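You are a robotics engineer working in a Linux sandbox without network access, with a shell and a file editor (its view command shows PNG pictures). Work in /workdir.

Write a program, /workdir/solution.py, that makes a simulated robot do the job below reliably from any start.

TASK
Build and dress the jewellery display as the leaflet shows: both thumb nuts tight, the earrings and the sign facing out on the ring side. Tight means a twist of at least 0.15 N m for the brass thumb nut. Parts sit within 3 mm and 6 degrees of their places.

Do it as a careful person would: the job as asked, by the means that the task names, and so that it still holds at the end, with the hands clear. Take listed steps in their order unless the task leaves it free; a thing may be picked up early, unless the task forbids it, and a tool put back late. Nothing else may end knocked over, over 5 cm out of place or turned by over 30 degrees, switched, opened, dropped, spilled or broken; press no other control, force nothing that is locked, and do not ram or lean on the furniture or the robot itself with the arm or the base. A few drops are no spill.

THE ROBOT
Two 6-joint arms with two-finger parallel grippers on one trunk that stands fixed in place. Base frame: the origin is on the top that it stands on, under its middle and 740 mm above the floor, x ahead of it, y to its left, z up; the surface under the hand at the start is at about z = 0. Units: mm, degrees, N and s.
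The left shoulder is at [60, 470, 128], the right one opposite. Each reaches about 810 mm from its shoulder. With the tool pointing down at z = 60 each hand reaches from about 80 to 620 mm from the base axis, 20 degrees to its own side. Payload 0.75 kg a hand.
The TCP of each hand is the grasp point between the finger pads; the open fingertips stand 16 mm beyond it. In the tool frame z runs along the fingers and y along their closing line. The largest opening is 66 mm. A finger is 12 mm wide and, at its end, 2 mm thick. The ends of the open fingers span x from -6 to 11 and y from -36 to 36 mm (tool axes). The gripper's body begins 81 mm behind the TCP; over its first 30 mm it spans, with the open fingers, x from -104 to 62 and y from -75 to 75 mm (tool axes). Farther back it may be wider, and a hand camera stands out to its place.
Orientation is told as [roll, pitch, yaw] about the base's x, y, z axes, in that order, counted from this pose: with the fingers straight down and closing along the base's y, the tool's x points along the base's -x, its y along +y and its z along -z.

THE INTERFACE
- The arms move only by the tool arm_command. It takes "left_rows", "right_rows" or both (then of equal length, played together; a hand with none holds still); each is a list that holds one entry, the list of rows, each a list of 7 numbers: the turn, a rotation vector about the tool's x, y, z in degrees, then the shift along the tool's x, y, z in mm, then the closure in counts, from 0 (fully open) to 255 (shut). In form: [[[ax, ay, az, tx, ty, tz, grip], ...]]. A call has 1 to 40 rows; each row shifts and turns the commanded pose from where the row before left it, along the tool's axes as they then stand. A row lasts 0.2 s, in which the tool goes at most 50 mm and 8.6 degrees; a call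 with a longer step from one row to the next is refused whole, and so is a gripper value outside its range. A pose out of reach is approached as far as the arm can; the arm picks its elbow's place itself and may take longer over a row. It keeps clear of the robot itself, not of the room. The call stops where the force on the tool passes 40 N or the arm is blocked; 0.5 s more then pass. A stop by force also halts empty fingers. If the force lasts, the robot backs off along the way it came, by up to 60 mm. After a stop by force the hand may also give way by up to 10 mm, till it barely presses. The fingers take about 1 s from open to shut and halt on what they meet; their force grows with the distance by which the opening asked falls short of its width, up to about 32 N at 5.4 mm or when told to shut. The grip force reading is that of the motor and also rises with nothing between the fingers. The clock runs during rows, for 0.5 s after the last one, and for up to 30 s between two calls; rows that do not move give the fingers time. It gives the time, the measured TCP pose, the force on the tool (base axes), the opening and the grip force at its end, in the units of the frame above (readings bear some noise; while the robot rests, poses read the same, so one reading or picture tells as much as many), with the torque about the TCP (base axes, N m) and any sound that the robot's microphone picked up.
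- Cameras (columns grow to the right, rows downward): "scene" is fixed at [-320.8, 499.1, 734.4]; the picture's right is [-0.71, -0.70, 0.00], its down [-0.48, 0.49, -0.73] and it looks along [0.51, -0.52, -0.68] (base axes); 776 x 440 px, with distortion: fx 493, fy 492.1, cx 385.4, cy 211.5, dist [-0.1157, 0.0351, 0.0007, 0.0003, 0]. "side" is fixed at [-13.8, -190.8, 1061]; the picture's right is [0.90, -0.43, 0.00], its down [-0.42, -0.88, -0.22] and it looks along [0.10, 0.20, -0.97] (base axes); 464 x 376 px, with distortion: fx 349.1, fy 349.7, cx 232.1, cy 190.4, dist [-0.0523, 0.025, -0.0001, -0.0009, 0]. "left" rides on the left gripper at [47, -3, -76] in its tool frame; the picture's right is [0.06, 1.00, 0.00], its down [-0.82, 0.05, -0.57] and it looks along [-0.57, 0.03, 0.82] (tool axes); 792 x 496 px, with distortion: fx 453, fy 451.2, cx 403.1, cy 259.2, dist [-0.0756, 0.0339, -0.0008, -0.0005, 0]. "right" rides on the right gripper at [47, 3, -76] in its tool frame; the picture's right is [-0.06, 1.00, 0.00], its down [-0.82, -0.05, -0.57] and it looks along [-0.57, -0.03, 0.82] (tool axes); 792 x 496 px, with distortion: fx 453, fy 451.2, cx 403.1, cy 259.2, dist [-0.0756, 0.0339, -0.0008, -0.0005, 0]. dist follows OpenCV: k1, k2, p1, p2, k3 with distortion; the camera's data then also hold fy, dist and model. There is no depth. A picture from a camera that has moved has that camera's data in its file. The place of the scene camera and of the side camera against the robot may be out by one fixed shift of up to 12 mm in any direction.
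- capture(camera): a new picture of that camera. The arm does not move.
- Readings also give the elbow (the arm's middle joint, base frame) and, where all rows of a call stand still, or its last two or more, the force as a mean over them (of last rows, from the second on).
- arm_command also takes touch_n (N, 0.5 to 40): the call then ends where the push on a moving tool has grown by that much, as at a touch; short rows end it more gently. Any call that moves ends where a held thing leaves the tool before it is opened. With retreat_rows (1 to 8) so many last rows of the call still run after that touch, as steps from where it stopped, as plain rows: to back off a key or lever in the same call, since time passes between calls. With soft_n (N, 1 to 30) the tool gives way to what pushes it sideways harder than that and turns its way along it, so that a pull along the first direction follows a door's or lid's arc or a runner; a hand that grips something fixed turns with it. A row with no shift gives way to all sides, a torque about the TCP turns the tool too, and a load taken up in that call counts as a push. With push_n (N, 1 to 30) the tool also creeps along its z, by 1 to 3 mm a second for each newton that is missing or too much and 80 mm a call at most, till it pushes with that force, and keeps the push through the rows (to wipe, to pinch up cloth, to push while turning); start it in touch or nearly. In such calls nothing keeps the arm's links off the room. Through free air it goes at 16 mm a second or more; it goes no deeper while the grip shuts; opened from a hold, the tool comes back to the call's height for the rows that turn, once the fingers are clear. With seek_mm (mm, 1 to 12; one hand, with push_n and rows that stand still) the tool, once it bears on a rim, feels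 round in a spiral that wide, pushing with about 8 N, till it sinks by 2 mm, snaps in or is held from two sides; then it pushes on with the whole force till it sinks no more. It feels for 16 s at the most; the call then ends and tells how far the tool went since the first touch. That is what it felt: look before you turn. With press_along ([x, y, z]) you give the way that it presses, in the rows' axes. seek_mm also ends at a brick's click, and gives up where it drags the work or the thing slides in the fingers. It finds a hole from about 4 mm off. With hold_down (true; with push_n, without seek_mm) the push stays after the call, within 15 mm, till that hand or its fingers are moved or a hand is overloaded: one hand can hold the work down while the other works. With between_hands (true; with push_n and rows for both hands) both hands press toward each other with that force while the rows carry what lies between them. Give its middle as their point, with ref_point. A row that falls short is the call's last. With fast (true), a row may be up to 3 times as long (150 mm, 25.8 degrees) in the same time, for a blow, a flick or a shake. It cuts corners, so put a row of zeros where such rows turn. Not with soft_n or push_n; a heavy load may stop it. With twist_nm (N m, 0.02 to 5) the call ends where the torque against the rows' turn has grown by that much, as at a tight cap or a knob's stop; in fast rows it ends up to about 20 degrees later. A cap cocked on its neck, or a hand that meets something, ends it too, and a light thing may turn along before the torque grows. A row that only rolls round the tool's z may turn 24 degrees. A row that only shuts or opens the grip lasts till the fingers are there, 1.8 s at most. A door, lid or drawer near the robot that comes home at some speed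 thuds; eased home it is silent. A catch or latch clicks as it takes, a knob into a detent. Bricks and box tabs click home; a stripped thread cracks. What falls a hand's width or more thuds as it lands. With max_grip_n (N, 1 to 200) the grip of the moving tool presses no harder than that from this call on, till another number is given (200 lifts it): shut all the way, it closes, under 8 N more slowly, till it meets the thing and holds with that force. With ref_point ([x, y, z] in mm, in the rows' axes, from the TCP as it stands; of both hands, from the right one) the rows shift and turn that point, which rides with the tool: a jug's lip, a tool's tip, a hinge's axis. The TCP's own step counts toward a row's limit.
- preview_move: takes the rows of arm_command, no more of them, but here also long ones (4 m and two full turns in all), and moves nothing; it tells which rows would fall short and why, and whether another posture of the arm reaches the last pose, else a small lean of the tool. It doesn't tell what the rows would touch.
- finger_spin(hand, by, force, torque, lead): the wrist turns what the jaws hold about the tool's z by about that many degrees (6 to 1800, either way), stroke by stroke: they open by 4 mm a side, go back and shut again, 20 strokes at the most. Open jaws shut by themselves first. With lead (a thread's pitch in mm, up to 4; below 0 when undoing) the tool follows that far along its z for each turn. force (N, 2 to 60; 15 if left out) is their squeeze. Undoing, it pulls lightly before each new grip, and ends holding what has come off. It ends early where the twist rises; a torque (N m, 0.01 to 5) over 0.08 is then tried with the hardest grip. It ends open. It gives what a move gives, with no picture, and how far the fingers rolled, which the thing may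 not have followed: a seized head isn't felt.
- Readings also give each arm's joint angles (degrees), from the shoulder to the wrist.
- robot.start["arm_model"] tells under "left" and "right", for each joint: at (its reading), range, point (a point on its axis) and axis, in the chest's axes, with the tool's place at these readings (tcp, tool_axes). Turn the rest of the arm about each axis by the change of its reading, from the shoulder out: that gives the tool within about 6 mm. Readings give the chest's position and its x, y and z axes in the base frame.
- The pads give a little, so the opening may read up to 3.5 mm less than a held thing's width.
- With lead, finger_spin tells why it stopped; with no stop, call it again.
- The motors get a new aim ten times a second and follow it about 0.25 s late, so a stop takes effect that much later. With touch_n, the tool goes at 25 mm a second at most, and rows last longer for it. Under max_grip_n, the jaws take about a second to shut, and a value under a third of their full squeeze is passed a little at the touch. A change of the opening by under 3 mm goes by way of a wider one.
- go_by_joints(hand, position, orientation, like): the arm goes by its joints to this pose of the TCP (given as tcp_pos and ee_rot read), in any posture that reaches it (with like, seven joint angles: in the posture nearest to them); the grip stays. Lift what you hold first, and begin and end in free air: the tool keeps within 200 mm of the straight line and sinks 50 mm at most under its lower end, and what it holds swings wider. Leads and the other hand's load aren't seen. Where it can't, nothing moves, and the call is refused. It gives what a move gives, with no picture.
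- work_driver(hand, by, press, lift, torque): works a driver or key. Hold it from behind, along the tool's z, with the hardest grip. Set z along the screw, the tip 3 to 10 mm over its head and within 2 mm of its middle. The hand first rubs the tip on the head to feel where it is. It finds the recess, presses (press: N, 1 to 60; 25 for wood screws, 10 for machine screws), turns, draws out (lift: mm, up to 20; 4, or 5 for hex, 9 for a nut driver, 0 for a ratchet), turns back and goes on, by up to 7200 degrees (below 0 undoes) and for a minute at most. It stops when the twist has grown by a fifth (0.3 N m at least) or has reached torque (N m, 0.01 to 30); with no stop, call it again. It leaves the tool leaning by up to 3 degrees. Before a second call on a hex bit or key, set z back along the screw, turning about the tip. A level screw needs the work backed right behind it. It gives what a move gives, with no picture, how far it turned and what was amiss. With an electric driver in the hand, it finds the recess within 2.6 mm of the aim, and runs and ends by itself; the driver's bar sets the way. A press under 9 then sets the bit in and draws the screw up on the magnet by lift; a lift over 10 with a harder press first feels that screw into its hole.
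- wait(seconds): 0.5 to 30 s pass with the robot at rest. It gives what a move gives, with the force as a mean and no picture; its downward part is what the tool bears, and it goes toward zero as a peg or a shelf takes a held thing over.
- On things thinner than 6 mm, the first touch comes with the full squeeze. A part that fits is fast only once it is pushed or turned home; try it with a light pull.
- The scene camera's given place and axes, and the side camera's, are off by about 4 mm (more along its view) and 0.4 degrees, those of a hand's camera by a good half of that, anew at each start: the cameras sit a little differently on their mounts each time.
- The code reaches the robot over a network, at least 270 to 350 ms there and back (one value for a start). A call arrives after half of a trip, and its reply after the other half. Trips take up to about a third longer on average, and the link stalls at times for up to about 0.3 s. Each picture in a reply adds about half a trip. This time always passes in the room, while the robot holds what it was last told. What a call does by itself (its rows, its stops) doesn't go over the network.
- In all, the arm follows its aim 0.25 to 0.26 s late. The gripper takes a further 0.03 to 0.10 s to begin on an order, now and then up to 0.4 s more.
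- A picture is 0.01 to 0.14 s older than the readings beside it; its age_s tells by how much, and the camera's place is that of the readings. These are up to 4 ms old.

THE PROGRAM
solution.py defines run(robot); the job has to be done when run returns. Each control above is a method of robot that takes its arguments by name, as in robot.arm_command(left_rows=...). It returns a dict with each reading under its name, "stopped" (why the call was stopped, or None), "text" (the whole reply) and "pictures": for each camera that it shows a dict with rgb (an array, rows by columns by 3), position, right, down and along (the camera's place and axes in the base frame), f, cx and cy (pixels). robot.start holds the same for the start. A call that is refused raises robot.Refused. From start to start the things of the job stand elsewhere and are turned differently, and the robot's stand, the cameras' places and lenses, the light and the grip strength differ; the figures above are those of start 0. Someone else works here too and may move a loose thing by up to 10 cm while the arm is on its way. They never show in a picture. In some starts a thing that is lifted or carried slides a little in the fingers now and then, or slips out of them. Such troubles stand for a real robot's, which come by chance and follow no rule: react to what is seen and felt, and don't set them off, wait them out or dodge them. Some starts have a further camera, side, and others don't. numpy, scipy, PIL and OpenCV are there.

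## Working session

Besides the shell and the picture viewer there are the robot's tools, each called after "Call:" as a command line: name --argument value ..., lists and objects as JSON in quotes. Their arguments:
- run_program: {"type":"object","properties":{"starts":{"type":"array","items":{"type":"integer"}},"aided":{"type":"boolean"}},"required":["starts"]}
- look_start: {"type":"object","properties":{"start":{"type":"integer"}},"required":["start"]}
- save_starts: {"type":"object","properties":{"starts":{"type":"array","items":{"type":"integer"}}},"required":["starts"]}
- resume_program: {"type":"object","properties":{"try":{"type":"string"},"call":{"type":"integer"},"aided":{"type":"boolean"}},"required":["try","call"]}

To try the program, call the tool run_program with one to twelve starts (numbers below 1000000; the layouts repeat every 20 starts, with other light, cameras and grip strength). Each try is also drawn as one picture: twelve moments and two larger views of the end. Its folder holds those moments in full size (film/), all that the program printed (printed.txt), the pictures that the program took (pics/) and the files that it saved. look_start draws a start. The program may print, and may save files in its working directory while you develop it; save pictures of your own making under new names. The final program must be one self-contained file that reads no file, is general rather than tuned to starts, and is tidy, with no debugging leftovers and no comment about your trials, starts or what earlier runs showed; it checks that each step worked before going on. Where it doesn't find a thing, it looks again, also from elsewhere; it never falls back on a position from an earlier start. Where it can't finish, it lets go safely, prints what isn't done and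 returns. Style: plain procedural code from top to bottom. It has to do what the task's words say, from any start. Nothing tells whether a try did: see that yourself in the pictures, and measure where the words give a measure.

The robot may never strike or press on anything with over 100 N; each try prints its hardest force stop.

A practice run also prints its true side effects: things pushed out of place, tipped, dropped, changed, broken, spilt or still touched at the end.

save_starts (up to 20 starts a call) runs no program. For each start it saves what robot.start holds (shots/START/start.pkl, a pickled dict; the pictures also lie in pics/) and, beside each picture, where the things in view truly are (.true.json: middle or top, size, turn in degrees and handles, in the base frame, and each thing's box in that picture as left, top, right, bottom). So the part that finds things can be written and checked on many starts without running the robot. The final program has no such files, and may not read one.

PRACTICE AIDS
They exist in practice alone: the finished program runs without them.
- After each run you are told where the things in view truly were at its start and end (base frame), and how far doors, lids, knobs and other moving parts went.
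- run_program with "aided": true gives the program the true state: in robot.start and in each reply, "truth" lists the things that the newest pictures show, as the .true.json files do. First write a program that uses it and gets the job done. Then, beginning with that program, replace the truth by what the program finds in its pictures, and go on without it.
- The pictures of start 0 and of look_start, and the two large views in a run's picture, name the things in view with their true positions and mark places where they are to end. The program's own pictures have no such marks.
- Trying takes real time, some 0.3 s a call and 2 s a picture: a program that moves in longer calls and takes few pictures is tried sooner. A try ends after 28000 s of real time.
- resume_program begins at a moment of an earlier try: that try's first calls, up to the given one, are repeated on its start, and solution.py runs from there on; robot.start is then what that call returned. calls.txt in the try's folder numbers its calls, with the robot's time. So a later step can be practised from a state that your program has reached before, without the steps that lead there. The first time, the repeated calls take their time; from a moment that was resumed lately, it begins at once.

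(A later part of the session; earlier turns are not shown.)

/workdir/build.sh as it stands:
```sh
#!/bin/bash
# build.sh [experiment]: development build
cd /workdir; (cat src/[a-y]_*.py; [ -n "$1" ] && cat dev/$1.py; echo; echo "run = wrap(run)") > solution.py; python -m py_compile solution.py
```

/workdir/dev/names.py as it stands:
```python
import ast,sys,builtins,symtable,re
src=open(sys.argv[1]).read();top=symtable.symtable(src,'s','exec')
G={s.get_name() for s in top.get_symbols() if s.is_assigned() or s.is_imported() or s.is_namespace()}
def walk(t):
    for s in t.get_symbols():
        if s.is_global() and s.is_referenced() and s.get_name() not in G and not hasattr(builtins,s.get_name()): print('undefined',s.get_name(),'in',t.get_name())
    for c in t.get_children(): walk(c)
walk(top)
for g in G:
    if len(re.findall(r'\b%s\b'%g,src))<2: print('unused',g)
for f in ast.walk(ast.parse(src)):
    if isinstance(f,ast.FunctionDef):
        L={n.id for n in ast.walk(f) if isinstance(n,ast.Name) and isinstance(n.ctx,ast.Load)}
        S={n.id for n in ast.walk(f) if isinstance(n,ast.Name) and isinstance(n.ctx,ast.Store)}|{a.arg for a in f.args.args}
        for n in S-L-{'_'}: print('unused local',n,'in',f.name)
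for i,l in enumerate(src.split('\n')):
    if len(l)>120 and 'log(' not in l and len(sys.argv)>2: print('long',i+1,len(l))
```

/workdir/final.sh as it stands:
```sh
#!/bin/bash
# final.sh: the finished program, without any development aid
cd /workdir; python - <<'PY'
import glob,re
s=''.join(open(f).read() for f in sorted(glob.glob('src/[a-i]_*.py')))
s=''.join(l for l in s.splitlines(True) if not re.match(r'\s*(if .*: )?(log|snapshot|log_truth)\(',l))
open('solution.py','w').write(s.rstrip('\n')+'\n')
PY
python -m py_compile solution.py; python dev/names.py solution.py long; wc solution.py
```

```bash
cd /workdir; ./final.sh; ./build.sh; cat dev/sm; cat dev/st.py | head -60
```

```text
unused local row in stones_of
 1849 10975 89546 solution.py
#!/bin/bash
for r in /workdir/runs/$1*; do echo -n "== ${r##*/} "; /workdir/dev/lg ${r##*/} | grep -E 'PLAN|seen|TROUBLE' | awk '{ if ($4=="PLAN") printf "| %s %s ", $1,substr($5,1,4); else if ($4=="seen") printf "(%.0f)", $7; else printf " TROUBLE " }'; echo; done
import glob,re,sys,numpy as np
np.set_printoptions(suppress=True,linewidth=200,precision=1)
S={}
for r in sorted(sum((glob.glob('/workdir/runs/%s*/log.txt'%a) for a in sys.argv[1:]),[])):
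    for l in open(r):
        if ' PLAN ' in l: kind=l.split()[4];kind='card' if kind in('turquoise','carnelian','lapis') else 'ring' if kind in('jade','amber','amethyst') else kind
        V=[np.array(m.split(),float) for m in re.findall(r'\[([-\d. e]*)\]',l)]
        if ' pressed ' in l: p,f=V[:2]
        if ' seen ' in l:
            S.setdefault(kind,[]).append([p[2],V[0][2]])
            if V[0][2]>2.2: print(r.split('/')[-2][4:],l.split()[0],kind,p,f,V[0][2])
for k in S: print(k,len(S[k]),np.percentile(S[k],[0,5,50,90,95,100],axis=0).T.tolist().__repr__()[:0],*np.percentile(S[k],[0,5,50,90,95,100],axis=0).T)
```

Call:
run_program --starts '[2040,2049,2052,2091,2039,2037,2033,2079]' --aided true

```text
start 2040: the program ran to its end; ended at 1749 s after 815 calls; force stops 0; side effects: none; picture: runs/040_start2040/film.png
truly, at the start (base frame, mm): display base middle [301.0, 7.0, 13.0], turned -87.0 degrees; square post middle [340.0, 192.0, 60.0], turned -112.0 degrees; square post middle [401.0, -83.0, 60.0], turned -86.0 degrees; slotted shelf middle [195.0, 10.0, 8.0], turned -90.0 degrees; ring cone middle [67.0, 201.0, 27.0], turned 112.0 degrees; jade ring middle [331.0, 302.0, 5.0], turned 113.0 degrees; ring cone middle [452.0, 305.0, 27.0], turned -19.0 degrees; amber ring middle [110.0, 149.0, 5.0], turned -56.0 degrees; ring cone middle [277.0, 214.0, 27.0], turned -17.0 degrees; amethyst ring middle [126.0, 332.0, 5.0], turned 100.0 degrees; turquoise earring card middle [172.0, -377.0, 41.0], turned -89.0 degrees; carnelian earring card middle [241.0, -291.0, 41.0], turned -89.0 degrees; lapis earring card middle [171.0, -292.0, 41.0], turned -89.0 degrees; small sign middle [241.0, -376.0, 31.0], turned -89.0 degrees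; brass thumb nut middle [95.0, -6.0, 8.0], turned 79.0 degrees; brass thumb nut middle [17.0, -293.0, 8.0], turned -147.0 degrees
truly, at the end (base frame, mm): display base middle [300.0, 5.0, 13.0], turned -88.0 degrees; square post middle [332.0, 118.0, 70.0], turned -90.0 degrees; square post middle [339.0, -106.0, 70.0], turned -1.0 degrees; slotted shelf middle [336.0, 7.0, 113.0], turned -88.0 degrees; ring cone middle [265.0, 49.0, 46.0], turned 119.0 degrees; jade ring middle [263.0, 104.0, 36.0], turned 71.0 degrees; ring cone middle [263.0, 104.0, 46.0], turned -58.0 degrees; amber ring middle [266.0, 49.0, 36.0], turned -57.0 degrees; ring cone middle [266.0, -6.0, 46.0], turned 39.0 degrees; amethyst ring middle [267.0, -6.0, 36.0], turned 31.0 degrees; turquoise earring card middle [331.0, 62.0, 144.0], turned -88.0 degrees; carnelian earring card middle [333.0, 7.0, 144.0], turned -88.0 degrees; lapis earring card middle [334.0, -49.0, 144.0], turned -88.0 degrees; small sign middle [269.0, -78.0, 39.0], turned -88.0 degrees; brass thumb nut middle [332.0, 118.0, 129.0], turned -176.0 degrees; brass thumb nut middle [339.0, -106.0, 129.0], turned 0.0 degrees
The display is built and dressed.

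start 2049: the program ran to its end; ended at 1819 s after 861 calls; force stops 0; side effects: none; picture: runs/040_start2049/film.png
truly, at the start (base frame, mm): display base middle [415.0, -33.0, 13.0], turned -91.0 degrees; square post middle [479.0, 171.0, 60.0], turned -63.0 degrees; square post middle [363.0, -260.0, 60.0], turned -71.0 degrees; slotted shelf middle [164.0, -235.0, 8.0], turned -175.0 degrees; ring cone middle [251.0, -44.0, 27.0], turned 61.0 degrees; jade ring middle [256.0, -141.0, 5.0], turned 136.0 degrees; ring cone middle [111.0, 244.0, 27.0], turned -157.0 degrees; amber ring middle [323.0, 193.0, 5.0], turned 68.0 degrees; ring cone middle [314.0, 256.0, 27.0], turned 52.0 degrees; amethyst ring middle [357.0, 376.0, 5.0], turned -143.0 degrees; turquoise earring card middle [343.0, -434.0, 41.0], turned -88.0 degrees; carnelian earring card middle [411.0, -347.0, 41.0], turned -88.0 degrees; lapis earring card middle [341.0, -349.0, 41.0], turned -88.0 degrees; small sign middle [413.0, -431.0, 31.0], turned -88.0 degrees; brass thumb nut middle [294.0, 78.0, 8.0], turned -105.0 degrees; brass thumb nut middle [510.0, 54.0, 8.0], turned -79.0 degrees
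truly, at the end (base frame, mm): display base middle [415.0, -34.0, 13.0], turned -91.0 degrees; square post middle [453.0, 77.0, 70.0], turned -93.0 degrees; square post middle [449.0, -147.0, 70.0], turned 177.0 degrees; slotted shelf middle [451.0, -35.0, 113.0], turned 89.0 degrees; ring cone middle [382.0, 11.0, 46.0], turned 35.0 degrees; jade ring middle [384.0, 68.0, 36.0], turned -69.0 degrees; ring cone middle [381.0, -44.0, 46.0], turned 80.0 degrees; amber ring middle [382.0, 11.0, 36.0], turned 125.0 degrees; ring cone middle [383.0, 67.0, 46.0], turned -85.0 degrees; amethyst ring middle [381.0, -44.0, 36.0], turned 17.0 degrees; turquoise earring card middle [449.0, 22.0, 144.0], turned -91.0 degrees; carnelian earring card middle [448.0, -34.0, 144.0], turned -91.0 degrees; lapis earring card middle [447.0, -90.0, 144.0], turned -91.0 degrees; small sign middle [380.0, -115.0, 39.0], turned -91.0 degrees; brass thumb nut middle [449.0, -147.0, 129.0], turned -92.0 degrees; brass thumb nut middle [453.0, 77.0, 129.0], turned -139.0 degrees
Trying again: the amber isn't where it was expected
The display is built and dressed.

start 2052: the program ran to its end; ended at 1752 s after 838 calls; force stops 0; side effects: none; picture: runs/040_start2052/film.png
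truly, at the start (base frame, mm): display base middle [389.0, -27.0, 13.0], turned -90.0 degrees; square post middle [483.0, 130.0, 60.0], turned -69.0 degrees; square post middle [452.0, -232.0, 60.0], turned -77.0 degrees; slotted shelf middle [170.0, 23.0, 8.0], turned 114.0 degrees; ring cone middle [488.0, 25.0, 27.0], turned 11.0 degrees; jade ring middle [242.0, 217.0, 5.0], turned -43.0 degrees; ring cone middle [445.0, 243.0, 27.0], turned -155.0 degrees; amber ring middle [379.0, 244.0, 5.0], turned 14.0 degrees; ring cone middle [326.0, 200.0, 27.0], turned 85.0 degrees; amethyst ring middle [188.0, 291.0, 5.0], turned 140.0 degrees; turquoise earring card middle [404.0, -423.0, 41.0], turned -100.0 degrees; carnelian earring card middle [487.0, -351.0, 41.0], turned -100.0 degrees; lapis earring card middle [418.0, -339.0, 41.0], turned -100.0 degrees; small sign middle [472.0, -435.0, 31.0], turned -100.0 degrees; brass thumb nut middle [437.0, 192.0, 8.0], turned -140.0 degrees; brass thumb nut middle [232.0, -196.0, 8.0], turned -61.0 degrees
truly, at the end (base frame, mm): display base middle [386.0, -29.0, 13.0], turned -91.0 degrees; square post middle [424.0, 83.0, 70.0], turned -93.0 degrees; square post middle [420.0, -142.0, 70.0], turned -93.0 degrees; slotted shelf middle [422.0, -29.0, 113.0], turned 89.0 degrees; ring cone middle [352.0, -39.0, 46.0], turned -52.0 degrees; jade ring middle [353.0, 71.0, 36.0], turned 90.0 degrees; ring cone middle [354.0, 71.0, 46.0], turned -170.0 degrees; amber ring middle [354.0, 17.0, 36.0], turned -156.0 degrees; ring cone middle [353.0, 16.0, 46.0], turned 145.0 degrees; amethyst ring middle [353.0, -39.0, 36.0], turned -13.0 degrees; turquoise earring card middle [420.0, 27.0, 144.0], turned -91.0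 degrees; carnelian earring card middle [419.0, -29.0, 144.0], turned -91.0 degrees; lapis earring card middle [418.0, -85.0, 144.0], turned -91.0 degrees; small sign middle [351.0, -110.0, 39.0], turned -91.0 degrees; brass thumb nut middle [424.0, 83.0, 129.0], turned -154.0 degrees; brass thumb nut middle [420.0, -142.0, 129.0], turned 17.0 degrees
Trying again: the nut isn't where it was expected
The display is built and dressed.

start 2091: the program ran to its end; ended at 1869 s after 873 calls; force stops 0; side effects: none; picture: runs/040_start2091/film.png
truly, at the start (base frame, mm): display base middle [406.0, -1.0, 13.0], turned 107.0 degrees; square post middle [427.0, 181.0, 60.0], turned -73.0 degrees; square post middle [429.0, -197.0, 60.0], turned -129.0 degrees; slotted shelf middle [222.0, -44.0, 8.0], turned 103.0 degrees; ring cone middle [332.0, 376.0, 27.0], turned 29.0 degrees; jade ring middle [307.0, 455.0, 5.0], turned -138.0 degrees; ring cone middle [209.0, 124.0, 27.0], turned -140.0 degrees; amber ring middle [262.0, 132.0, 5.0], turned 12.0 degrees; ring cone middle [141.0, 107.0, 27.0], turned -73.0 degrees; amethyst ring middle [480.0, 201.0, 5.0], turned -146.0 degrees; turquoise earring card middle [194.0, -346.0, 41.0], turned -86.0 degrees; carnelian earring card middle [258.0, -256.0, 41.0], turned -86.0 degrees; lapis earring card middle [188.0, -261.0, 41.0], turned -86.0 degrees; small sign middle [263.0, -341.0, 31.0], turned -86.0 degrees; brass thumb nut middle [376.0, 297.0, 8.0], turned 101.0 degrees; brass thumb nut middle [360.0, -269.0, 8.0], turned -60.0 degrees
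truly, at the end (base frame, mm): display base middle [401.0, 4.0, 13.0], turned 105.0 degrees; square post middle [338.0, 103.0, 70.0], turned -77.0 degrees; square post middle [395.0, -113.0, 70.0], turned -167.0 degrees; slotted shelf middle [366.0, -6.0, 113.0], turned -75.0 degrees; ring cone middle [446.0, -31.0, 46.0], turned -114.0 degrees; jade ring middle [460.0, -84.0, 36.0], turned -135.0 degrees; ring cone middle [432.0, 22.0, 46.0], turned -84.0 degrees; amber ring middle [447.0, -31.0, 36.0], turned 74.0 degrees; ring cone middle [460.0, -84.0, 46.0], turned -85.0 degrees; amethyst ring middle [432.0, 22.0, 36.0], turned -60.0 degrees; turquoise earring card middle [384.0, -59.0, 144.0], turned 105.0 degrees; carnelian earring card middle [369.0, -5.0, 144.0], turned 105.0 degrees; lapis earring card middle [354.0, 50.0, 144.0], turned 105.0 degrees; small sign middle [413.0, 92.0, 39.0], turned 105.0 degrees; brass thumb nut middle [338.0, 103.0, 129.0], turned -83.0 degrees; brass thumb nut middle [395.0, -113.0, 129.0], turned 175.0 degrees
The display is built and dressed.

start 2039: the program ran to its end; ended at 2005 s after 904 calls; force stops 0; side effects: none; picture: runs/040_start2039/film.png
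truly, at the start (base frame, mm): display base middle [352.0, 22.0, 13.0], turned 88.0 degrees; square post middle [436.0, 229.0, 60.0], turned -81.0 degrees; square post middle [380.0, -229.0, 60.0], turned -72.0 degrees; slotted shelf middle [180.0, -35.0, 8.0], turned 92.0 degrees; ring cone middle [280.0, 427.0, 27.0], turned 66.0 degrees; jade ring middle [505.0, 356.0, 5.0], turned -178.0 degrees; ring cone middle [97.0, 243.0, 27.0], turned 101.0 degrees; amber ring middle [330.0, 390.0, 5.0], turned 45.0 degrees; ring cone middle [218.0, 170.0, 27.0], turned -29.0 degrees; amethyst ring middle [337.0, 282.0, 5.0], turned -73.0 degrees; turquoise earring card middle [198.0, -315.0, 41.0], turned -112.0 degrees; carnelian earring card middle [295.0, -263.0, 41.0], turned -112.0 degrees; lapis earring card middle [230.0, -236.0, 41.0], turned -112.0 degrees; small sign middle [262.0, -341.0, 31.0], turned -112.0 degrees; brass thumb nut middle [279.0, 229.0, 8.0], turned 90.0 degrees; brass thumb nut middle [453.0, -58.0, 8.0], turned -162.0 degrees
truly, at the end (base frame, mm): display base middle [352.0, 21.0, 13.0], turned 88.0 degrees; square post middle [320.0, 134.0, 70.0], turned 176.0 degrees; square post middle [312.0, -90.0, 70.0], turned -4.0 degrees; slotted shelf middle [316.0, 22.0, 113.0], turned 88.0 degrees; ring cone middle [387.0, 29.0, 46.0], turned 167.0 degrees; jade ring middle [383.0, -81.0, 36.0], turned 179.0 degrees; ring cone middle [384.0, -26.0, 46.0], turned -97.0 degrees; amber ring middle [384.0, -27.0, 36.0], turned 148.0 degrees; ring cone middle [383.0, -81.0, 46.0], turned -133.0 degrees; amethyst ring middle [387.0, 28.0, 36.0], turned 79.0 degrees; turquoise earring card middle [317.0, -33.0, 144.0], turned 88.0 degrees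; carnelian earring card middle [319.0, 23.0, 144.0], turned 88.0 degrees; lapis earring card middle [321.0, 79.0, 144.0], turned 88.0 degrees; small sign middle [389.0, 102.0, 39.0], turned 88.0 degrees; brass thumb nut middle [320.0, 134.0, 129.0], turned -93.0 degrees; brass thumb nut middle [312.0, -90.0, 129.0], turned -76.0 degrees
Trying again: the shelf isn't where it was expected
The display is built and dressed.

start 2037: the program ran to its end; ended at 1857 s after 886 calls; force stops 0; side effects: none; picture: runs/040_start2037/film.png
truly, at the start (base frame, mm): display base middle [439.0, -34.0, 13.0], turned -83.0 degrees; square post middle [461.0, 147.0, 60.0], turned -118.0 degrees; square post middle [368.0, -243.0, 60.0], turned -60.0 degrees; slotted shelf middle [216.0, -121.0, 8.0], turned -36.0 degrees; ring cone middle [399.0, 324.0, 27.0], turned -174.0 degrees; jade ring middle [316.0, 228.0, 5.0], turned 118.0 degrees; ring cone middle [288.0, 130.0, 27.0], turned 40.0 degrees; amber ring middle [420.0, 197.0, 5.0], turned -176.0 degrees; ring cone middle [152.0, 264.0, 27.0], turned 31.0 degrees; amethyst ring middle [226.0, 79.0, 5.0], turned 156.0 degrees; turquoise earring card middle [245.0, -425.0, 41.0], turned -55.0 degrees; carnelian earring card middle [255.0, -316.0, 41.0], turned -55.0 degrees; lapis earring card middle [197.0, -355.0, 41.0], turned -55.0 degrees; small sign middle [302.0, -386.0, 31.0], turned -55.0 degrees; brass thumb nut middle [468.0, 242.0, 8.0], turned 89.0 degrees; brass thumb nut middle [434.0, -286.0, 8.0], turned 164.0 degrees
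truly, at the end (base frame, mm): display base middle [436.0, -37.0, 13.0], turned -85.0 degrees; square post middle [463.0, 77.0, 70.0], turned -177.0 degrees; square post middle [481.0, -146.0, 70.0], turned -177.0 degrees; slotted shelf middle [472.0, -34.0, 113.0], turned 95.0 degrees; ring cone middle [394.0, 60.0, 46.0], turned 41.0 degrees; jade ring middle [395.0, 60.0, 36.0], turned -164.0 degrees; ring cone middle [398.0, 4.0, 46.0], turned 117.0 degrees; amber ring middle [399.0, 3.0, 36.0], turned -170.0 degrees; ring cone middle [403.0, -50.0, 46.0], turned 124.0 degrees; amethyst ring middle [402.0, -49.0, 36.0], turned -151.0 degrees; turquoise earring card middle [464.0, 22.0, 144.0], turned -85.0 degrees; carnelian earring card middle [468.0, -34.0, 144.0], turned -85.0 degrees; lapis earring card middle [472.0, -89.0, 144.0], turned -85.0 degrees; small sign middle [409.0, -122.0, 39.0], turned -85.0 degrees; brass thumb nut middle [463.0, 77.0, 129.0], turned 77.0 degrees; brass thumb nut middle [481.0, -146.0, 129.0], turned -75.0 degrees
The display is built and dressed.

start 2033: the program ran to its end; ended at 1552 s after 757 calls; force stops 0; side effects: none; picture: runs/040_start2033/film.png
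truly, at the start (base frame, mm): display base middle [394.0, -61.0, 13.0], turned -86.0 degrees; square post middle [422.0, 181.0, 60.0], turned -100.0 degrees; square post middle [477.0, -269.0, 60.0], turned -92.0 degrees; slotted shelf middle [160.0, -29.0, 8.0], turned 126.0 degrees; ring cone middle [496.0, 139.0, 27.0], turned -83.0 degrees; jade ring middle [149.0, 265.0, 5.0], turned 7.0 degrees; ring cone middle [380.0, 133.0, 27.0], turned -36.0 degrees; amber ring middle [279.0, 197.0, 5.0], turned -13.0 degrees; ring cone middle [326.0, 114.0, 27.0], turned 80.0 degrees; amethyst ring middle [386.0, 282.0, 5.0], turned 93.0 degrees; turquoise earring card middle [354.0, -349.0, 41.0], turned -95.0 degrees; carnelian earring card middle [432.0, -271.0, 41.0], turned -95.0 degrees; lapis earring card middle [362.0, -265.0, 41.0], turned -95.0 degrees; small sign middle [423.0, -356.0, 31.0], turned -95.0 degrees; brass thumb nut middle [314.0, 317.0, 8.0], turned -38.0 degrees; card stock block middle [392.0, -315.0, 9.0], turned -95.0 degrees
truly, at the end (base frame, mm): display base middle [392.0, -61.0, 13.0], turned -86.0 degrees; square post middle [420.0, 53.0, 70.0], turned -88.0 degrees; square post middle [436.0, -170.0, 70.0], turned -88.0 degrees; slotted shelf middle [428.0, -59.0, 113.0], turned 94.0 degrees; ring cone middle [351.0, 36.0, 46.0], turned 57.0 degrees; jade ring middle [350.0, 35.0, 36.0], turned 158.0 degrees; ring cone middle [359.0, -74.0, 46.0], turned -139.0 degrees; amber ring middle [356.0, -20.0, 36.0], turned -161.0 degrees; ring cone middle [356.0, -19.0, 46.0], turned 125.0 degrees; amethyst ring middle [360.0, -74.0, 36.0], turned 154.0 degrees; turquoise earring card middle [421.0, -3.0, 144.0], turned -86.0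 degrees; carnelian earring card middle [425.0, -58.0, 144.0], turned -86.0 degrees; lapis earring card middle [429.0, -115.0, 144.0], turned -86.0 degrees; small sign middle [364.0, -145.0, 39.0], turned -86.0 degrees; brass thumb nut middle [420.0, 53.0, 129.0], turned 67.0 degrees; brass thumb nut middle [436.0, -171.0, 129.0], turned -144.0 degrees
The display is built and dressed.

start 2079: the program ran to its end; ended at 1710 s after 843 calls; force stops 0; side effects: none; picture: runs/040_start2079/film.png
truly, at the start (base frame, mm): display base middle [352.0, 22.0, 13.0], turned 88.0 degrees; square post middle [436.0, 229.0, 60.0], turned -81.0 degrees; square post middle [380.0, -229.0, 60.0], turned -72.0 degrees; slotted shelf middle [180.0, -35.0, 8.0], turned 92.0 degrees; ring cone middle [280.0, 427.0, 27.0], turned 66.0 degrees; jade ring middle [505.0, 356.0, 5.0], turned -178.0 degrees; ring cone middle [97.0, 243.0, 27.0], turned 101.0 degrees; amber ring middle [330.0, 390.0, 5.0], turned 45.0 degrees; ring cone middle [218.0, 170.0, 27.0], turned -29.0 degrees; amethyst ring middle [337.0, 282.0, 5.0], turned -73.0 degrees; turquoise earring card middle [198.0, -315.0, 41.0], turned -112.0 degrees; carnelian earring card middle [295.0, -263.0, 41.0], turned -112.0 degrees; lapis earring card middle [230.0, -236.0, 41.0], turned -112.0 degrees; small sign middle [262.0, -341.0, 31.0], turned -112.0 degrees; brass thumb nut middle [279.0, 229.0, 8.0], turned 90.0 degrees; brass thumb nut middle [453.0, -58.0, 8.0], turned -162.0 degrees
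truly, at the end (base frame, mm): display base middle [352.0, 21.0, 13.0], turned 88.0 degrees; square post middle [320.0, 134.0, 70.0], turned 176.0 degrees; square post middle [312.0, -90.0, 70.0], turned -94.0 degrees; slotted shelf middle [315.0, 22.0, 113.0], turned 88.0 degrees; ring cone middle [386.0, 29.0, 46.0], turned 171.0 degrees; jade ring middle [383.0, -81.0, 36.0], turned 29.0 degrees; ring cone middle [384.0, -26.0, 46.0], turned -100.0 degrees; amber ring middle [385.0, -26.0, 36.0], turned -139.0 degrees; ring cone middle [382.0, -81.0, 46.0], turned 76.0 degrees; amethyst ring middle [386.0, 28.0, 36.0], turned -2.0 degrees; turquoise earring card middle [317.0, -34.0, 144.0], turned 88.0 degrees; carnelian earring card middle [318.0, 22.0, 144.0], turned 88.0 degrees; lapis earring card middle [320.0, 78.0, 144.0], turned 88.0 degrees; small sign middle [389.0, 102.0, 39.0], turned 88.0 degrees; brass thumb nut middle [312.0, -90.0, 129.0], turned 136.0 degrees; brass thumb nut middle [320.0, 134.0, 129.0], turned 162.0 degrees
The display is built and dressed.
```

```bash
cd /workdir; for r in 2049 2052 2039; do echo "== $r"; grep -n -E "TROUBLE|MOVED" runs/040_start$r/log.txt | cut -c1-200 | head -20; done; python dev/st.py 040; cat runs/040*/log.txt | grep " able " | awk '{print $5, $6}' | sort -n | awk '{a[NR]=$0} END{print a[1]; print a[NR-3]; print a[NR-2]; print a[NR-1]; print a[NR]}'; cat runs/040*/log.txt | grep " able " | awk '{print $6}' | sort -n | head -8
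```

```text
== 2049
187: 462.1 c194 p77 MOVED amber ring [388. 158.   5.] 83.00 0
190: 462.1 c195 p78 TROUBLE the amber isn't where it was expected 
== 2052
411: 845.2 c398 p151 MOVED brass thumb nut [ 294. -159.    8.] -43.00 0
414: 845.2 c399 p152 TROUBLE the nut isn't where it was expected 
== 2039
409: 897.2 c392 p144 MOVED slotted shelf [160.  21.   8.] 91.00 0
412: 897.2 c393 p145 TROUBLE the shelf isn't where it was expected 
start2037 1571.9 card [-0.6  1.2 -0.1  0.2  0.6 -0.2] [1.  0.8 3.5] 2.69
start2039 498.2 ring [ 0.8  0.4 -0.4  0.3 -0.5  0.2] [ 2.3 -2.9  4.9] 2.63
start2049 1524.9 card [ 0.2 -6.7  2.8 -1.4 -0.5 -0.6] [-2.9 -1.6 20.8] 4.0
start2079 321.4 cone [-0.5 -0.4  6.4 -0.2  0.3 -0.1] [ 0.5 -0.6  9.2] 6.77
start2079 359.2 cone [-1.  -0.5  5.8 -0.3  0.3 -0. ] [-8.6 10.6  2.7] 6.76
start2091 339.1 cone [ 3.5  3.8  7.   0.7 -1.2  0.1] [1.9 0.1 3.2] 8.62
start2091 363.5 cone [ 3.3  2.7  7.   0.6 -1.2  0.1] [ 5.  -5.3  6.5] 7.44
cone 28  [-0.9 -0.6  0.2  6.   6.8  7. ] [-0.6 -0.6  0.2  6.8  7.2  8.6]
ring 25  [-1.8 -0.9 -0.1  0.6  0.7  1. ] [-0.9 -0.4  0.3  1.1  1.5  2.6]
sign 8  [0.  0.  0.3 0.9 1.1 1.2] [-1.1 -0.8  0.2  0.7  1.2  1.7]
post 16  [-1.8 -1.3 -0.3  0.1  0.2  0.2] [-1.2 -0.7 -0.1  0.2  0.2  0.3]
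shelf 8  [-1.5 -1.4 -0.6  0.2  0.3  0.3] [-1.5 -1.4 -1.   0.   0.2  0.3]
nut 18  [-1.1 -0.8 -0.2  0.7  1.   1.1] [-0.6 -0.6 -0.1  0.6  0.9  1.7]
card 30  [-1.6 -1.  -0.3  0.6  1.   2.8] [-2.5 -1.1 -0.1  0.7  2.   4. ]
0.00 0.00
0.00 9.25
0.00 9.43
0.00 9.56
1.81 15.31
0.00
0.29
2.10
2.44
2.62
2.66
2.66
2.75
```

```bash
cd /workdir; for r in 2091 2079; do echo "== $r"; awk '$1>295 && $1<400' runs/040_start$r/log.txt | grep -v -E "SNAP|settle" | cut -c1-210; done
```

```text
== 2091
 297.1 c113 p48 measure [ 0.56 -0.02  1.27] | cone 0.87/1.00
 297.1 c113 p48 at grip [-0.16 -0.03 -0.46  0.34  0.21  1.19]
 299.1 c114 p48 gripped cone 4 14.40 28.80
 302.5 c116 p48 lifted 14.40
 308.6 c117 p48 watcher 80 191.38
 315.5 c120 p50 measure [ 0.19 -0.25 -0.25] [0.36 0.   0.32] | cone 0.71/0.71 base 0.96/0.13 | cone 0.67/0.79 base 0.81/0.68
 315.5 c120 p50 in hand [ 0.15 -0.59 -1.27  0.19 -1.3  -0.11] miss 5.55
 315.5 c120 p50 able 0.00 16.00
 324.3 c125 p52 measure [ 0.05 -0.43 -0.49] [ 0.52 -0.12  0.17] | cone 0.72/0.71 base 0.95/0.09 | cone 0.44/0.63 base 0.78/0.66
 324.3 c125 p52 in hand [-0.09 -0.58 -0.78  0.12 -0.59 -0.2 ] miss 0.86
 327.6 c126 p52 entered [ 1.81  0.27  7.35  0.4   0.68 -0.17] [-6.9  7.4  1.4]
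 329.4 c127 p52 caught [ 2.49  0.02  6.91  0.16 -0.5   0.14] [  9.5 -13.4   3.1]
 337.6 c128 p52 pressed [ 3.48  3.81  7.03  0.72 -1.25  0.05] [1.9 0.1 3.2]
 339.1 c131 p54 measure [-0.61 -0.49  0.04] [ 0.25 -0.04  1.  ] | cone 0.75/0.70 base 0.95/0.08 | cone 0.41/0.66 base 0.79/0.65
 339.1 c131 p54 seen [ 5.54  3.37  8.62  0.57 -2.36 -0.02] [-9.1 11.3 -1.2]
 342.1 c134 p56 measure [ 0.42 -0.34 -0.87] [0.93 0.27 0.11] | cone 0.72/0.70 base 0.95/0.08 | cone 0.55/0.72 base 0.81/0.65
 342.1 c134 p56 in hand [-0.03 -0.59 -1.   -0.19 -1.81 -0.02] miss 4.64
 342.1 c134 p56 able 0.00 15.78
 348.4 c138 p58 measure [ 0.34 -0.48 -0.49] [0.87 0.11 0.17] | cone 0.72/0.70 base 0.96/0.10 | cone 0.50/0.66 base 0.78/0.66
 348.4 c138 p58 in hand [-0.04 -0.58 -1.   -0.14 -1.75 -0.05] miss 1.16
 351.6 c139 p58 entered [ 1.06 -0.39  7.28 -0.08 -0.08 -0.25] [-10.4  12.4  -0.7]
 353.5 c140 p58 caught [ 2.59 -0.15  7.39  0.07 -0.98 -0.17] [  8.5 -11.    5.6]
 362.0 c141 p58 pressed [ 3.3   2.74  7.03  0.62 -1.2   0.05] [ 5.  -5.3  6.5]
 363.5 c144 p60 measure [-0.07 -0.29 -0.08] [0.51 0.22 0.64] | cone 0.70/0.51 base 0.94/0.07 | cone 0.48/0.48 base 0.80/0.65
 363.5 c144 p60 seen [ 4.43  2.88  7.44  0.35 -0.78  0.01] [-0.5  0.5  0.1]
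 366.3 c147 p62 measure [ 0.88 -0.25 -0.49] [ 1.1   0.47 -0.04] | cone 0.74/0.71 base 0.94/0.08 | cone 0.50/0.67 base 0.80/0.65
 366.3 c147 p62 in hand [-0.02 -0.59 -1.16 -0.26 -2.58 -0.  ] miss 4.08
 366.3 c147 p62 able 0.00 16.18
 372.5 c151 p64 measure [ 0.33 -0.39 -0.56] [0.81 0.15 0.08] | cone 0.72/0.70 base 0.95/0.10 | cone 0.53/0.64 base 0.80/0.65
 372.5 c151 p64 in hand [-0.08 -0.59 -1.06 -0.23 -2.36 -0.02] miss 2.14
 372.5 c151 p64 able 0.00 15.96
 383.7 c157 p66 measure [-0.44 -0.44 -0.69] [ 0.44 -0.03  0.58] | cone 0.72/0.70 base 0.95/0.10 | cone 0.50/0.64 base 0.79/0.66
 383.7 c157 p66 in hand [-0.14 -0.58 -0.94 -0.19 -2.17 -0.02] miss 1.53
 383.7 c157 p66 able 0.00 15.64
 390.0 c161 p68 measure [-0.31 -0.38 -0.75] [0.51 0.11 0.57] | cone 0.73/0.70 base 0.95/0.10 | cone 0.48/0.64 base 0.82/0.66
 390.0 c161 p68 in hand [-0.1  -0.58 -1.   -0.15 -2.28 -0.05] miss 0.46
 393.6 c162 p68 entered [-1.3  -0.35  3.34 -0.07  0.47 -0.09] [-11.9  14.7  -0.7]
 396.8 c164 p68 pressed [-0.76  0.19  0.81  0.02  0.16 -0.09] [-3.7  3.9  6.7]
 398.3 c167 p70 measure [-0.43 -0.1  -0.68] [0.21 0.24 0.55] | cone 0.74/0.45 base 0.95/0.08 | cone 0.37/0.41 base 0.79/0.63
 398.3 c167 p70 seen [-1.5   0.43  0.55 -0.08  1.47 -0.2 ] [-0.3 -0.9  2. ]
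== 2079
 296.4 c118 p49 watcher 80 196.47
 303.1 c121 p51 measure [-1.11  0.62 -1.29] [ 1.06  0.06 -0.93] | cone 0.64/0.67 base 0.86/0.16 | cone 0.78/0.76 base 0.79/0.62
 303.1 c121 p51 in hand [-1.35 -0.51 -1.45  0.13 -0.3   0.07] miss 7.62
 303.1 c121 p51 able 0.00 15.91
 306.6 c124 p53 measure [-0.76  0.6  -1.31] [ 0.83 -0.04 -0.92] | cone 0.76/0.63 base 0.86/0.13 | cone 0.73/0.71 base 0.76/0.58
 306.6 c124 p53 in hand [-1.84 -0.25 -1.57 -0.51 -1.33  0.04] miss 0.73
 309.8 c125 p53 entered [-1.14 -0.74  7.72  0.7  -0.64 -0.11] [-5.3  9.7  2.9]
 311.6 c126 p53 caught [-1.74 -1.39  7.58 -0.34  0.61  0.31] [  7.8 -10.1   5.4]
 320.0 c127 p53 pressed [-0.47 -0.39  6.37 -0.23  0.3  -0.11] [ 0.5 -0.6  9.2]
 321.4 c130 p55 measure [-1.08  0.8  -1.08] [ 1.18 -0.08 -0.98] | cone 0.67/0.62 base 0.87/0.10 | cone 0.66/0.65 base 0.77/0.56
 321.4 c130 p55 seen [-4.42 -0.45  6.77 -0.78  7.76 -0.02] [-4.3  5.2  1.3]
 324.2 c133 p57 measure [-0.65  0.61 -0.85] [ 0.9 -0.1 -0.6] | cone 0.70/0.64 base 0.87/0.13 | cone 0.78/0.69 base 0.80/0.59
 324.2 c133 p57 in hand [-2.39 -0.2  -2.04 -0.77  3.66 -0.16] miss 2.51
 324.2 c133 p57 able 0.00 15.90
 337.4 c140 p59 measure [-0.34  0.52 -0.96] [ 0.66 -0.18 -0.33] | cone 0.72/0.64 base 0.83/0.12 | cone 0.69/0.67 base 0.78/0.58
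 337.4 c140 p59 in hand [-2.44 -0.13 -2.03 -0.98  3.57 -0.09] miss 1.26
 337.4 c140 p59 able 0.00 15.66
 345.8 c145 p61 measure [-0.37  0.57 -0.82] [ 0.66 -0.24 -0.3 ] | cone 0.69/0.64 base 0.84/0.11 | cone 0.70/0.67 base 0.79/0.59
 345.8 c145 p61 in hand [-2.49 -0.13 -1.91 -0.94  3.64 -0.09] miss 0.43
 348.9 c146 p61 entered [-0.42 -0.6   6.59 -0.24  0.23  0.07] [-8.9 10.3  1.4]
 350.5 c147 p61 caught [-0.91 -1.09  6.38 -0.43  0.54  0.08] [ 5.5 -5.2 11.3]
 357.8 c148 p61 pressed [-1.   -0.46  5.79 -0.33  0.34 -0.03] [-8.6 10.6  2.7]
 359.2 c151 p63 measure [-0.6   0.76 -0.84] [ 0.69 -0.4  -0.7 ] | cone 0.63/0.63 base 0.83/0.09 | cone 0.62/0.64 base 0.76/0.57
 359.2 c151 p63 seen [-5.01 -1.15  6.76 -1.54  8.13 -0.06] [ 0.2 -1.5  1.8]
 362.0 c154 p65 measure [-0.69  0.85 -1.01] [ 0.7  -0.41 -0.98] | cone 0.61/0.68 base 0.86/0.13 | cone 0.77/0.73 base 0.75/0.59
 362.0 c154 p65 in hand [-1.29 -0.53 -2.35  0.08 11.18  0.01] miss 3.76
 362.0 c154 p65 able 1.81 15.31
 367.9 c158 p67 measure [-0.75  0.83 -0.54] [ 0.63 -0.44 -0.96] | cone 0.55/0.68 base 0.82/0.11 | cone 0.71/0.68 base 0.76/0.57
 367.9 c158 p67 in hand [-1.2  -0.5  -2.4  -0.   11.17  0.1 ] miss 0.68
 371.0 c159 p67 entered [ 2.4   0.65  1.32  0.3  -0.66 -0.09] [-10.3  15.7  -1.8]
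 374.2 c161 p67 pressed [ 1.3   0.11  0.31  0.01 -0.15 -0.08] [ 1.8 -2.9  2.8]
 375.6 c164 p69 measure [-0.38  0.8  -0.46] [ 0.56 -0.54 -0.5 ] | cone 0.66/0.41 base 0.75/0.08 | cone 0.63/0.39 base 0.76/0.55
 375.6 c164 p69 seen [ 0.5  -0.29  0.33  0.13  0.54 -0.3 ] [ 4.3 -5.5  3.4]
 382.2 c169 p71 measure [-0.12  0.48  0.14] [ 0.34 -0.36 -0.17] | cone 0.78/0.75 base 0.89/0.47 | cone 0.82/0.70 base 0.79/0.69
 382.2 c169 p71 placed cone 6 [ 0.1  -0.35  0.23  0.2   0.13 -0.4 ]
 382.2 c169 p71 TRUTH ring cone [-45.82 -34.62  46.  ] 174.00 {'tilt': 0}
 382.2 c169 p71 TRUTH ring cone [-100.86  -34.54   46.  ] -12.00 {'tilt': 0}
 382.2 c169 p71 PLAN cone 5 left 8.43 8.60 6.00 
 395.0 c172 p72 measure [ 0.14  0.01 -0.39] | cone 0.78/1.00
```

```bash
cd /workdir; ./final.sh; cp solution.py solution_041.py; rm -rf src_041; cp -r src src_041; grep -n -E "log\(|snapshot|DEV|traceback|open\(|truth" solution.py; cat dev/fin.py | head -50
```

```text
unused local row in stones_of
 1849 10975 89546 solution.py
214:    logs = np.log(rgb + 4.0)
372:        best = np.argmax(np.log(total) @ worth - 0.5 * (guesses ** 2).sum(1))
573:    """What the motors read in that posture; with the arm nearly stretched, this differs much from the truth."""
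# fin.py RUN...: last true pose of each part, relative to the base
import sys,pickle,glob,numpy as np
def replies(run):
    f=open(run+'/replies.pkl','rb')
    while True:
        try: yield pickle.load(f)
        except EOFError: return
if __name__=='__main__':
  for run in sorted(sum([glob.glob('/workdir/runs/'+a+'*') for a in sys.argv[1:]],[])):
    last={}
    for name,r in replies(run):
        for t in r.get('truth') or []:
            last[t['name']]=t
    B=last['display base'];a=np.radians(B['yaw']);R=np.array([[np.cos(a),np.sin(a),0],[-np.sin(a),np.cos(a),0],[0,0,1]])
    s=run.split('_')[-1]+': '
    for n,t in last.items():
        if any(k in n for k in('card','sign','shelf','ring ','post')) or n.endswith('ring'):
            c=R@(np.array(t['centre'])-[*B['centre'][:2],0])
            s+='%s(%.0f %.0f %.0f|%d) '%(n.split()[0][:4],*c,t['tilt'])
    print(s)
  print(last['lapis earring card'],last['brass thumb nut'])
```

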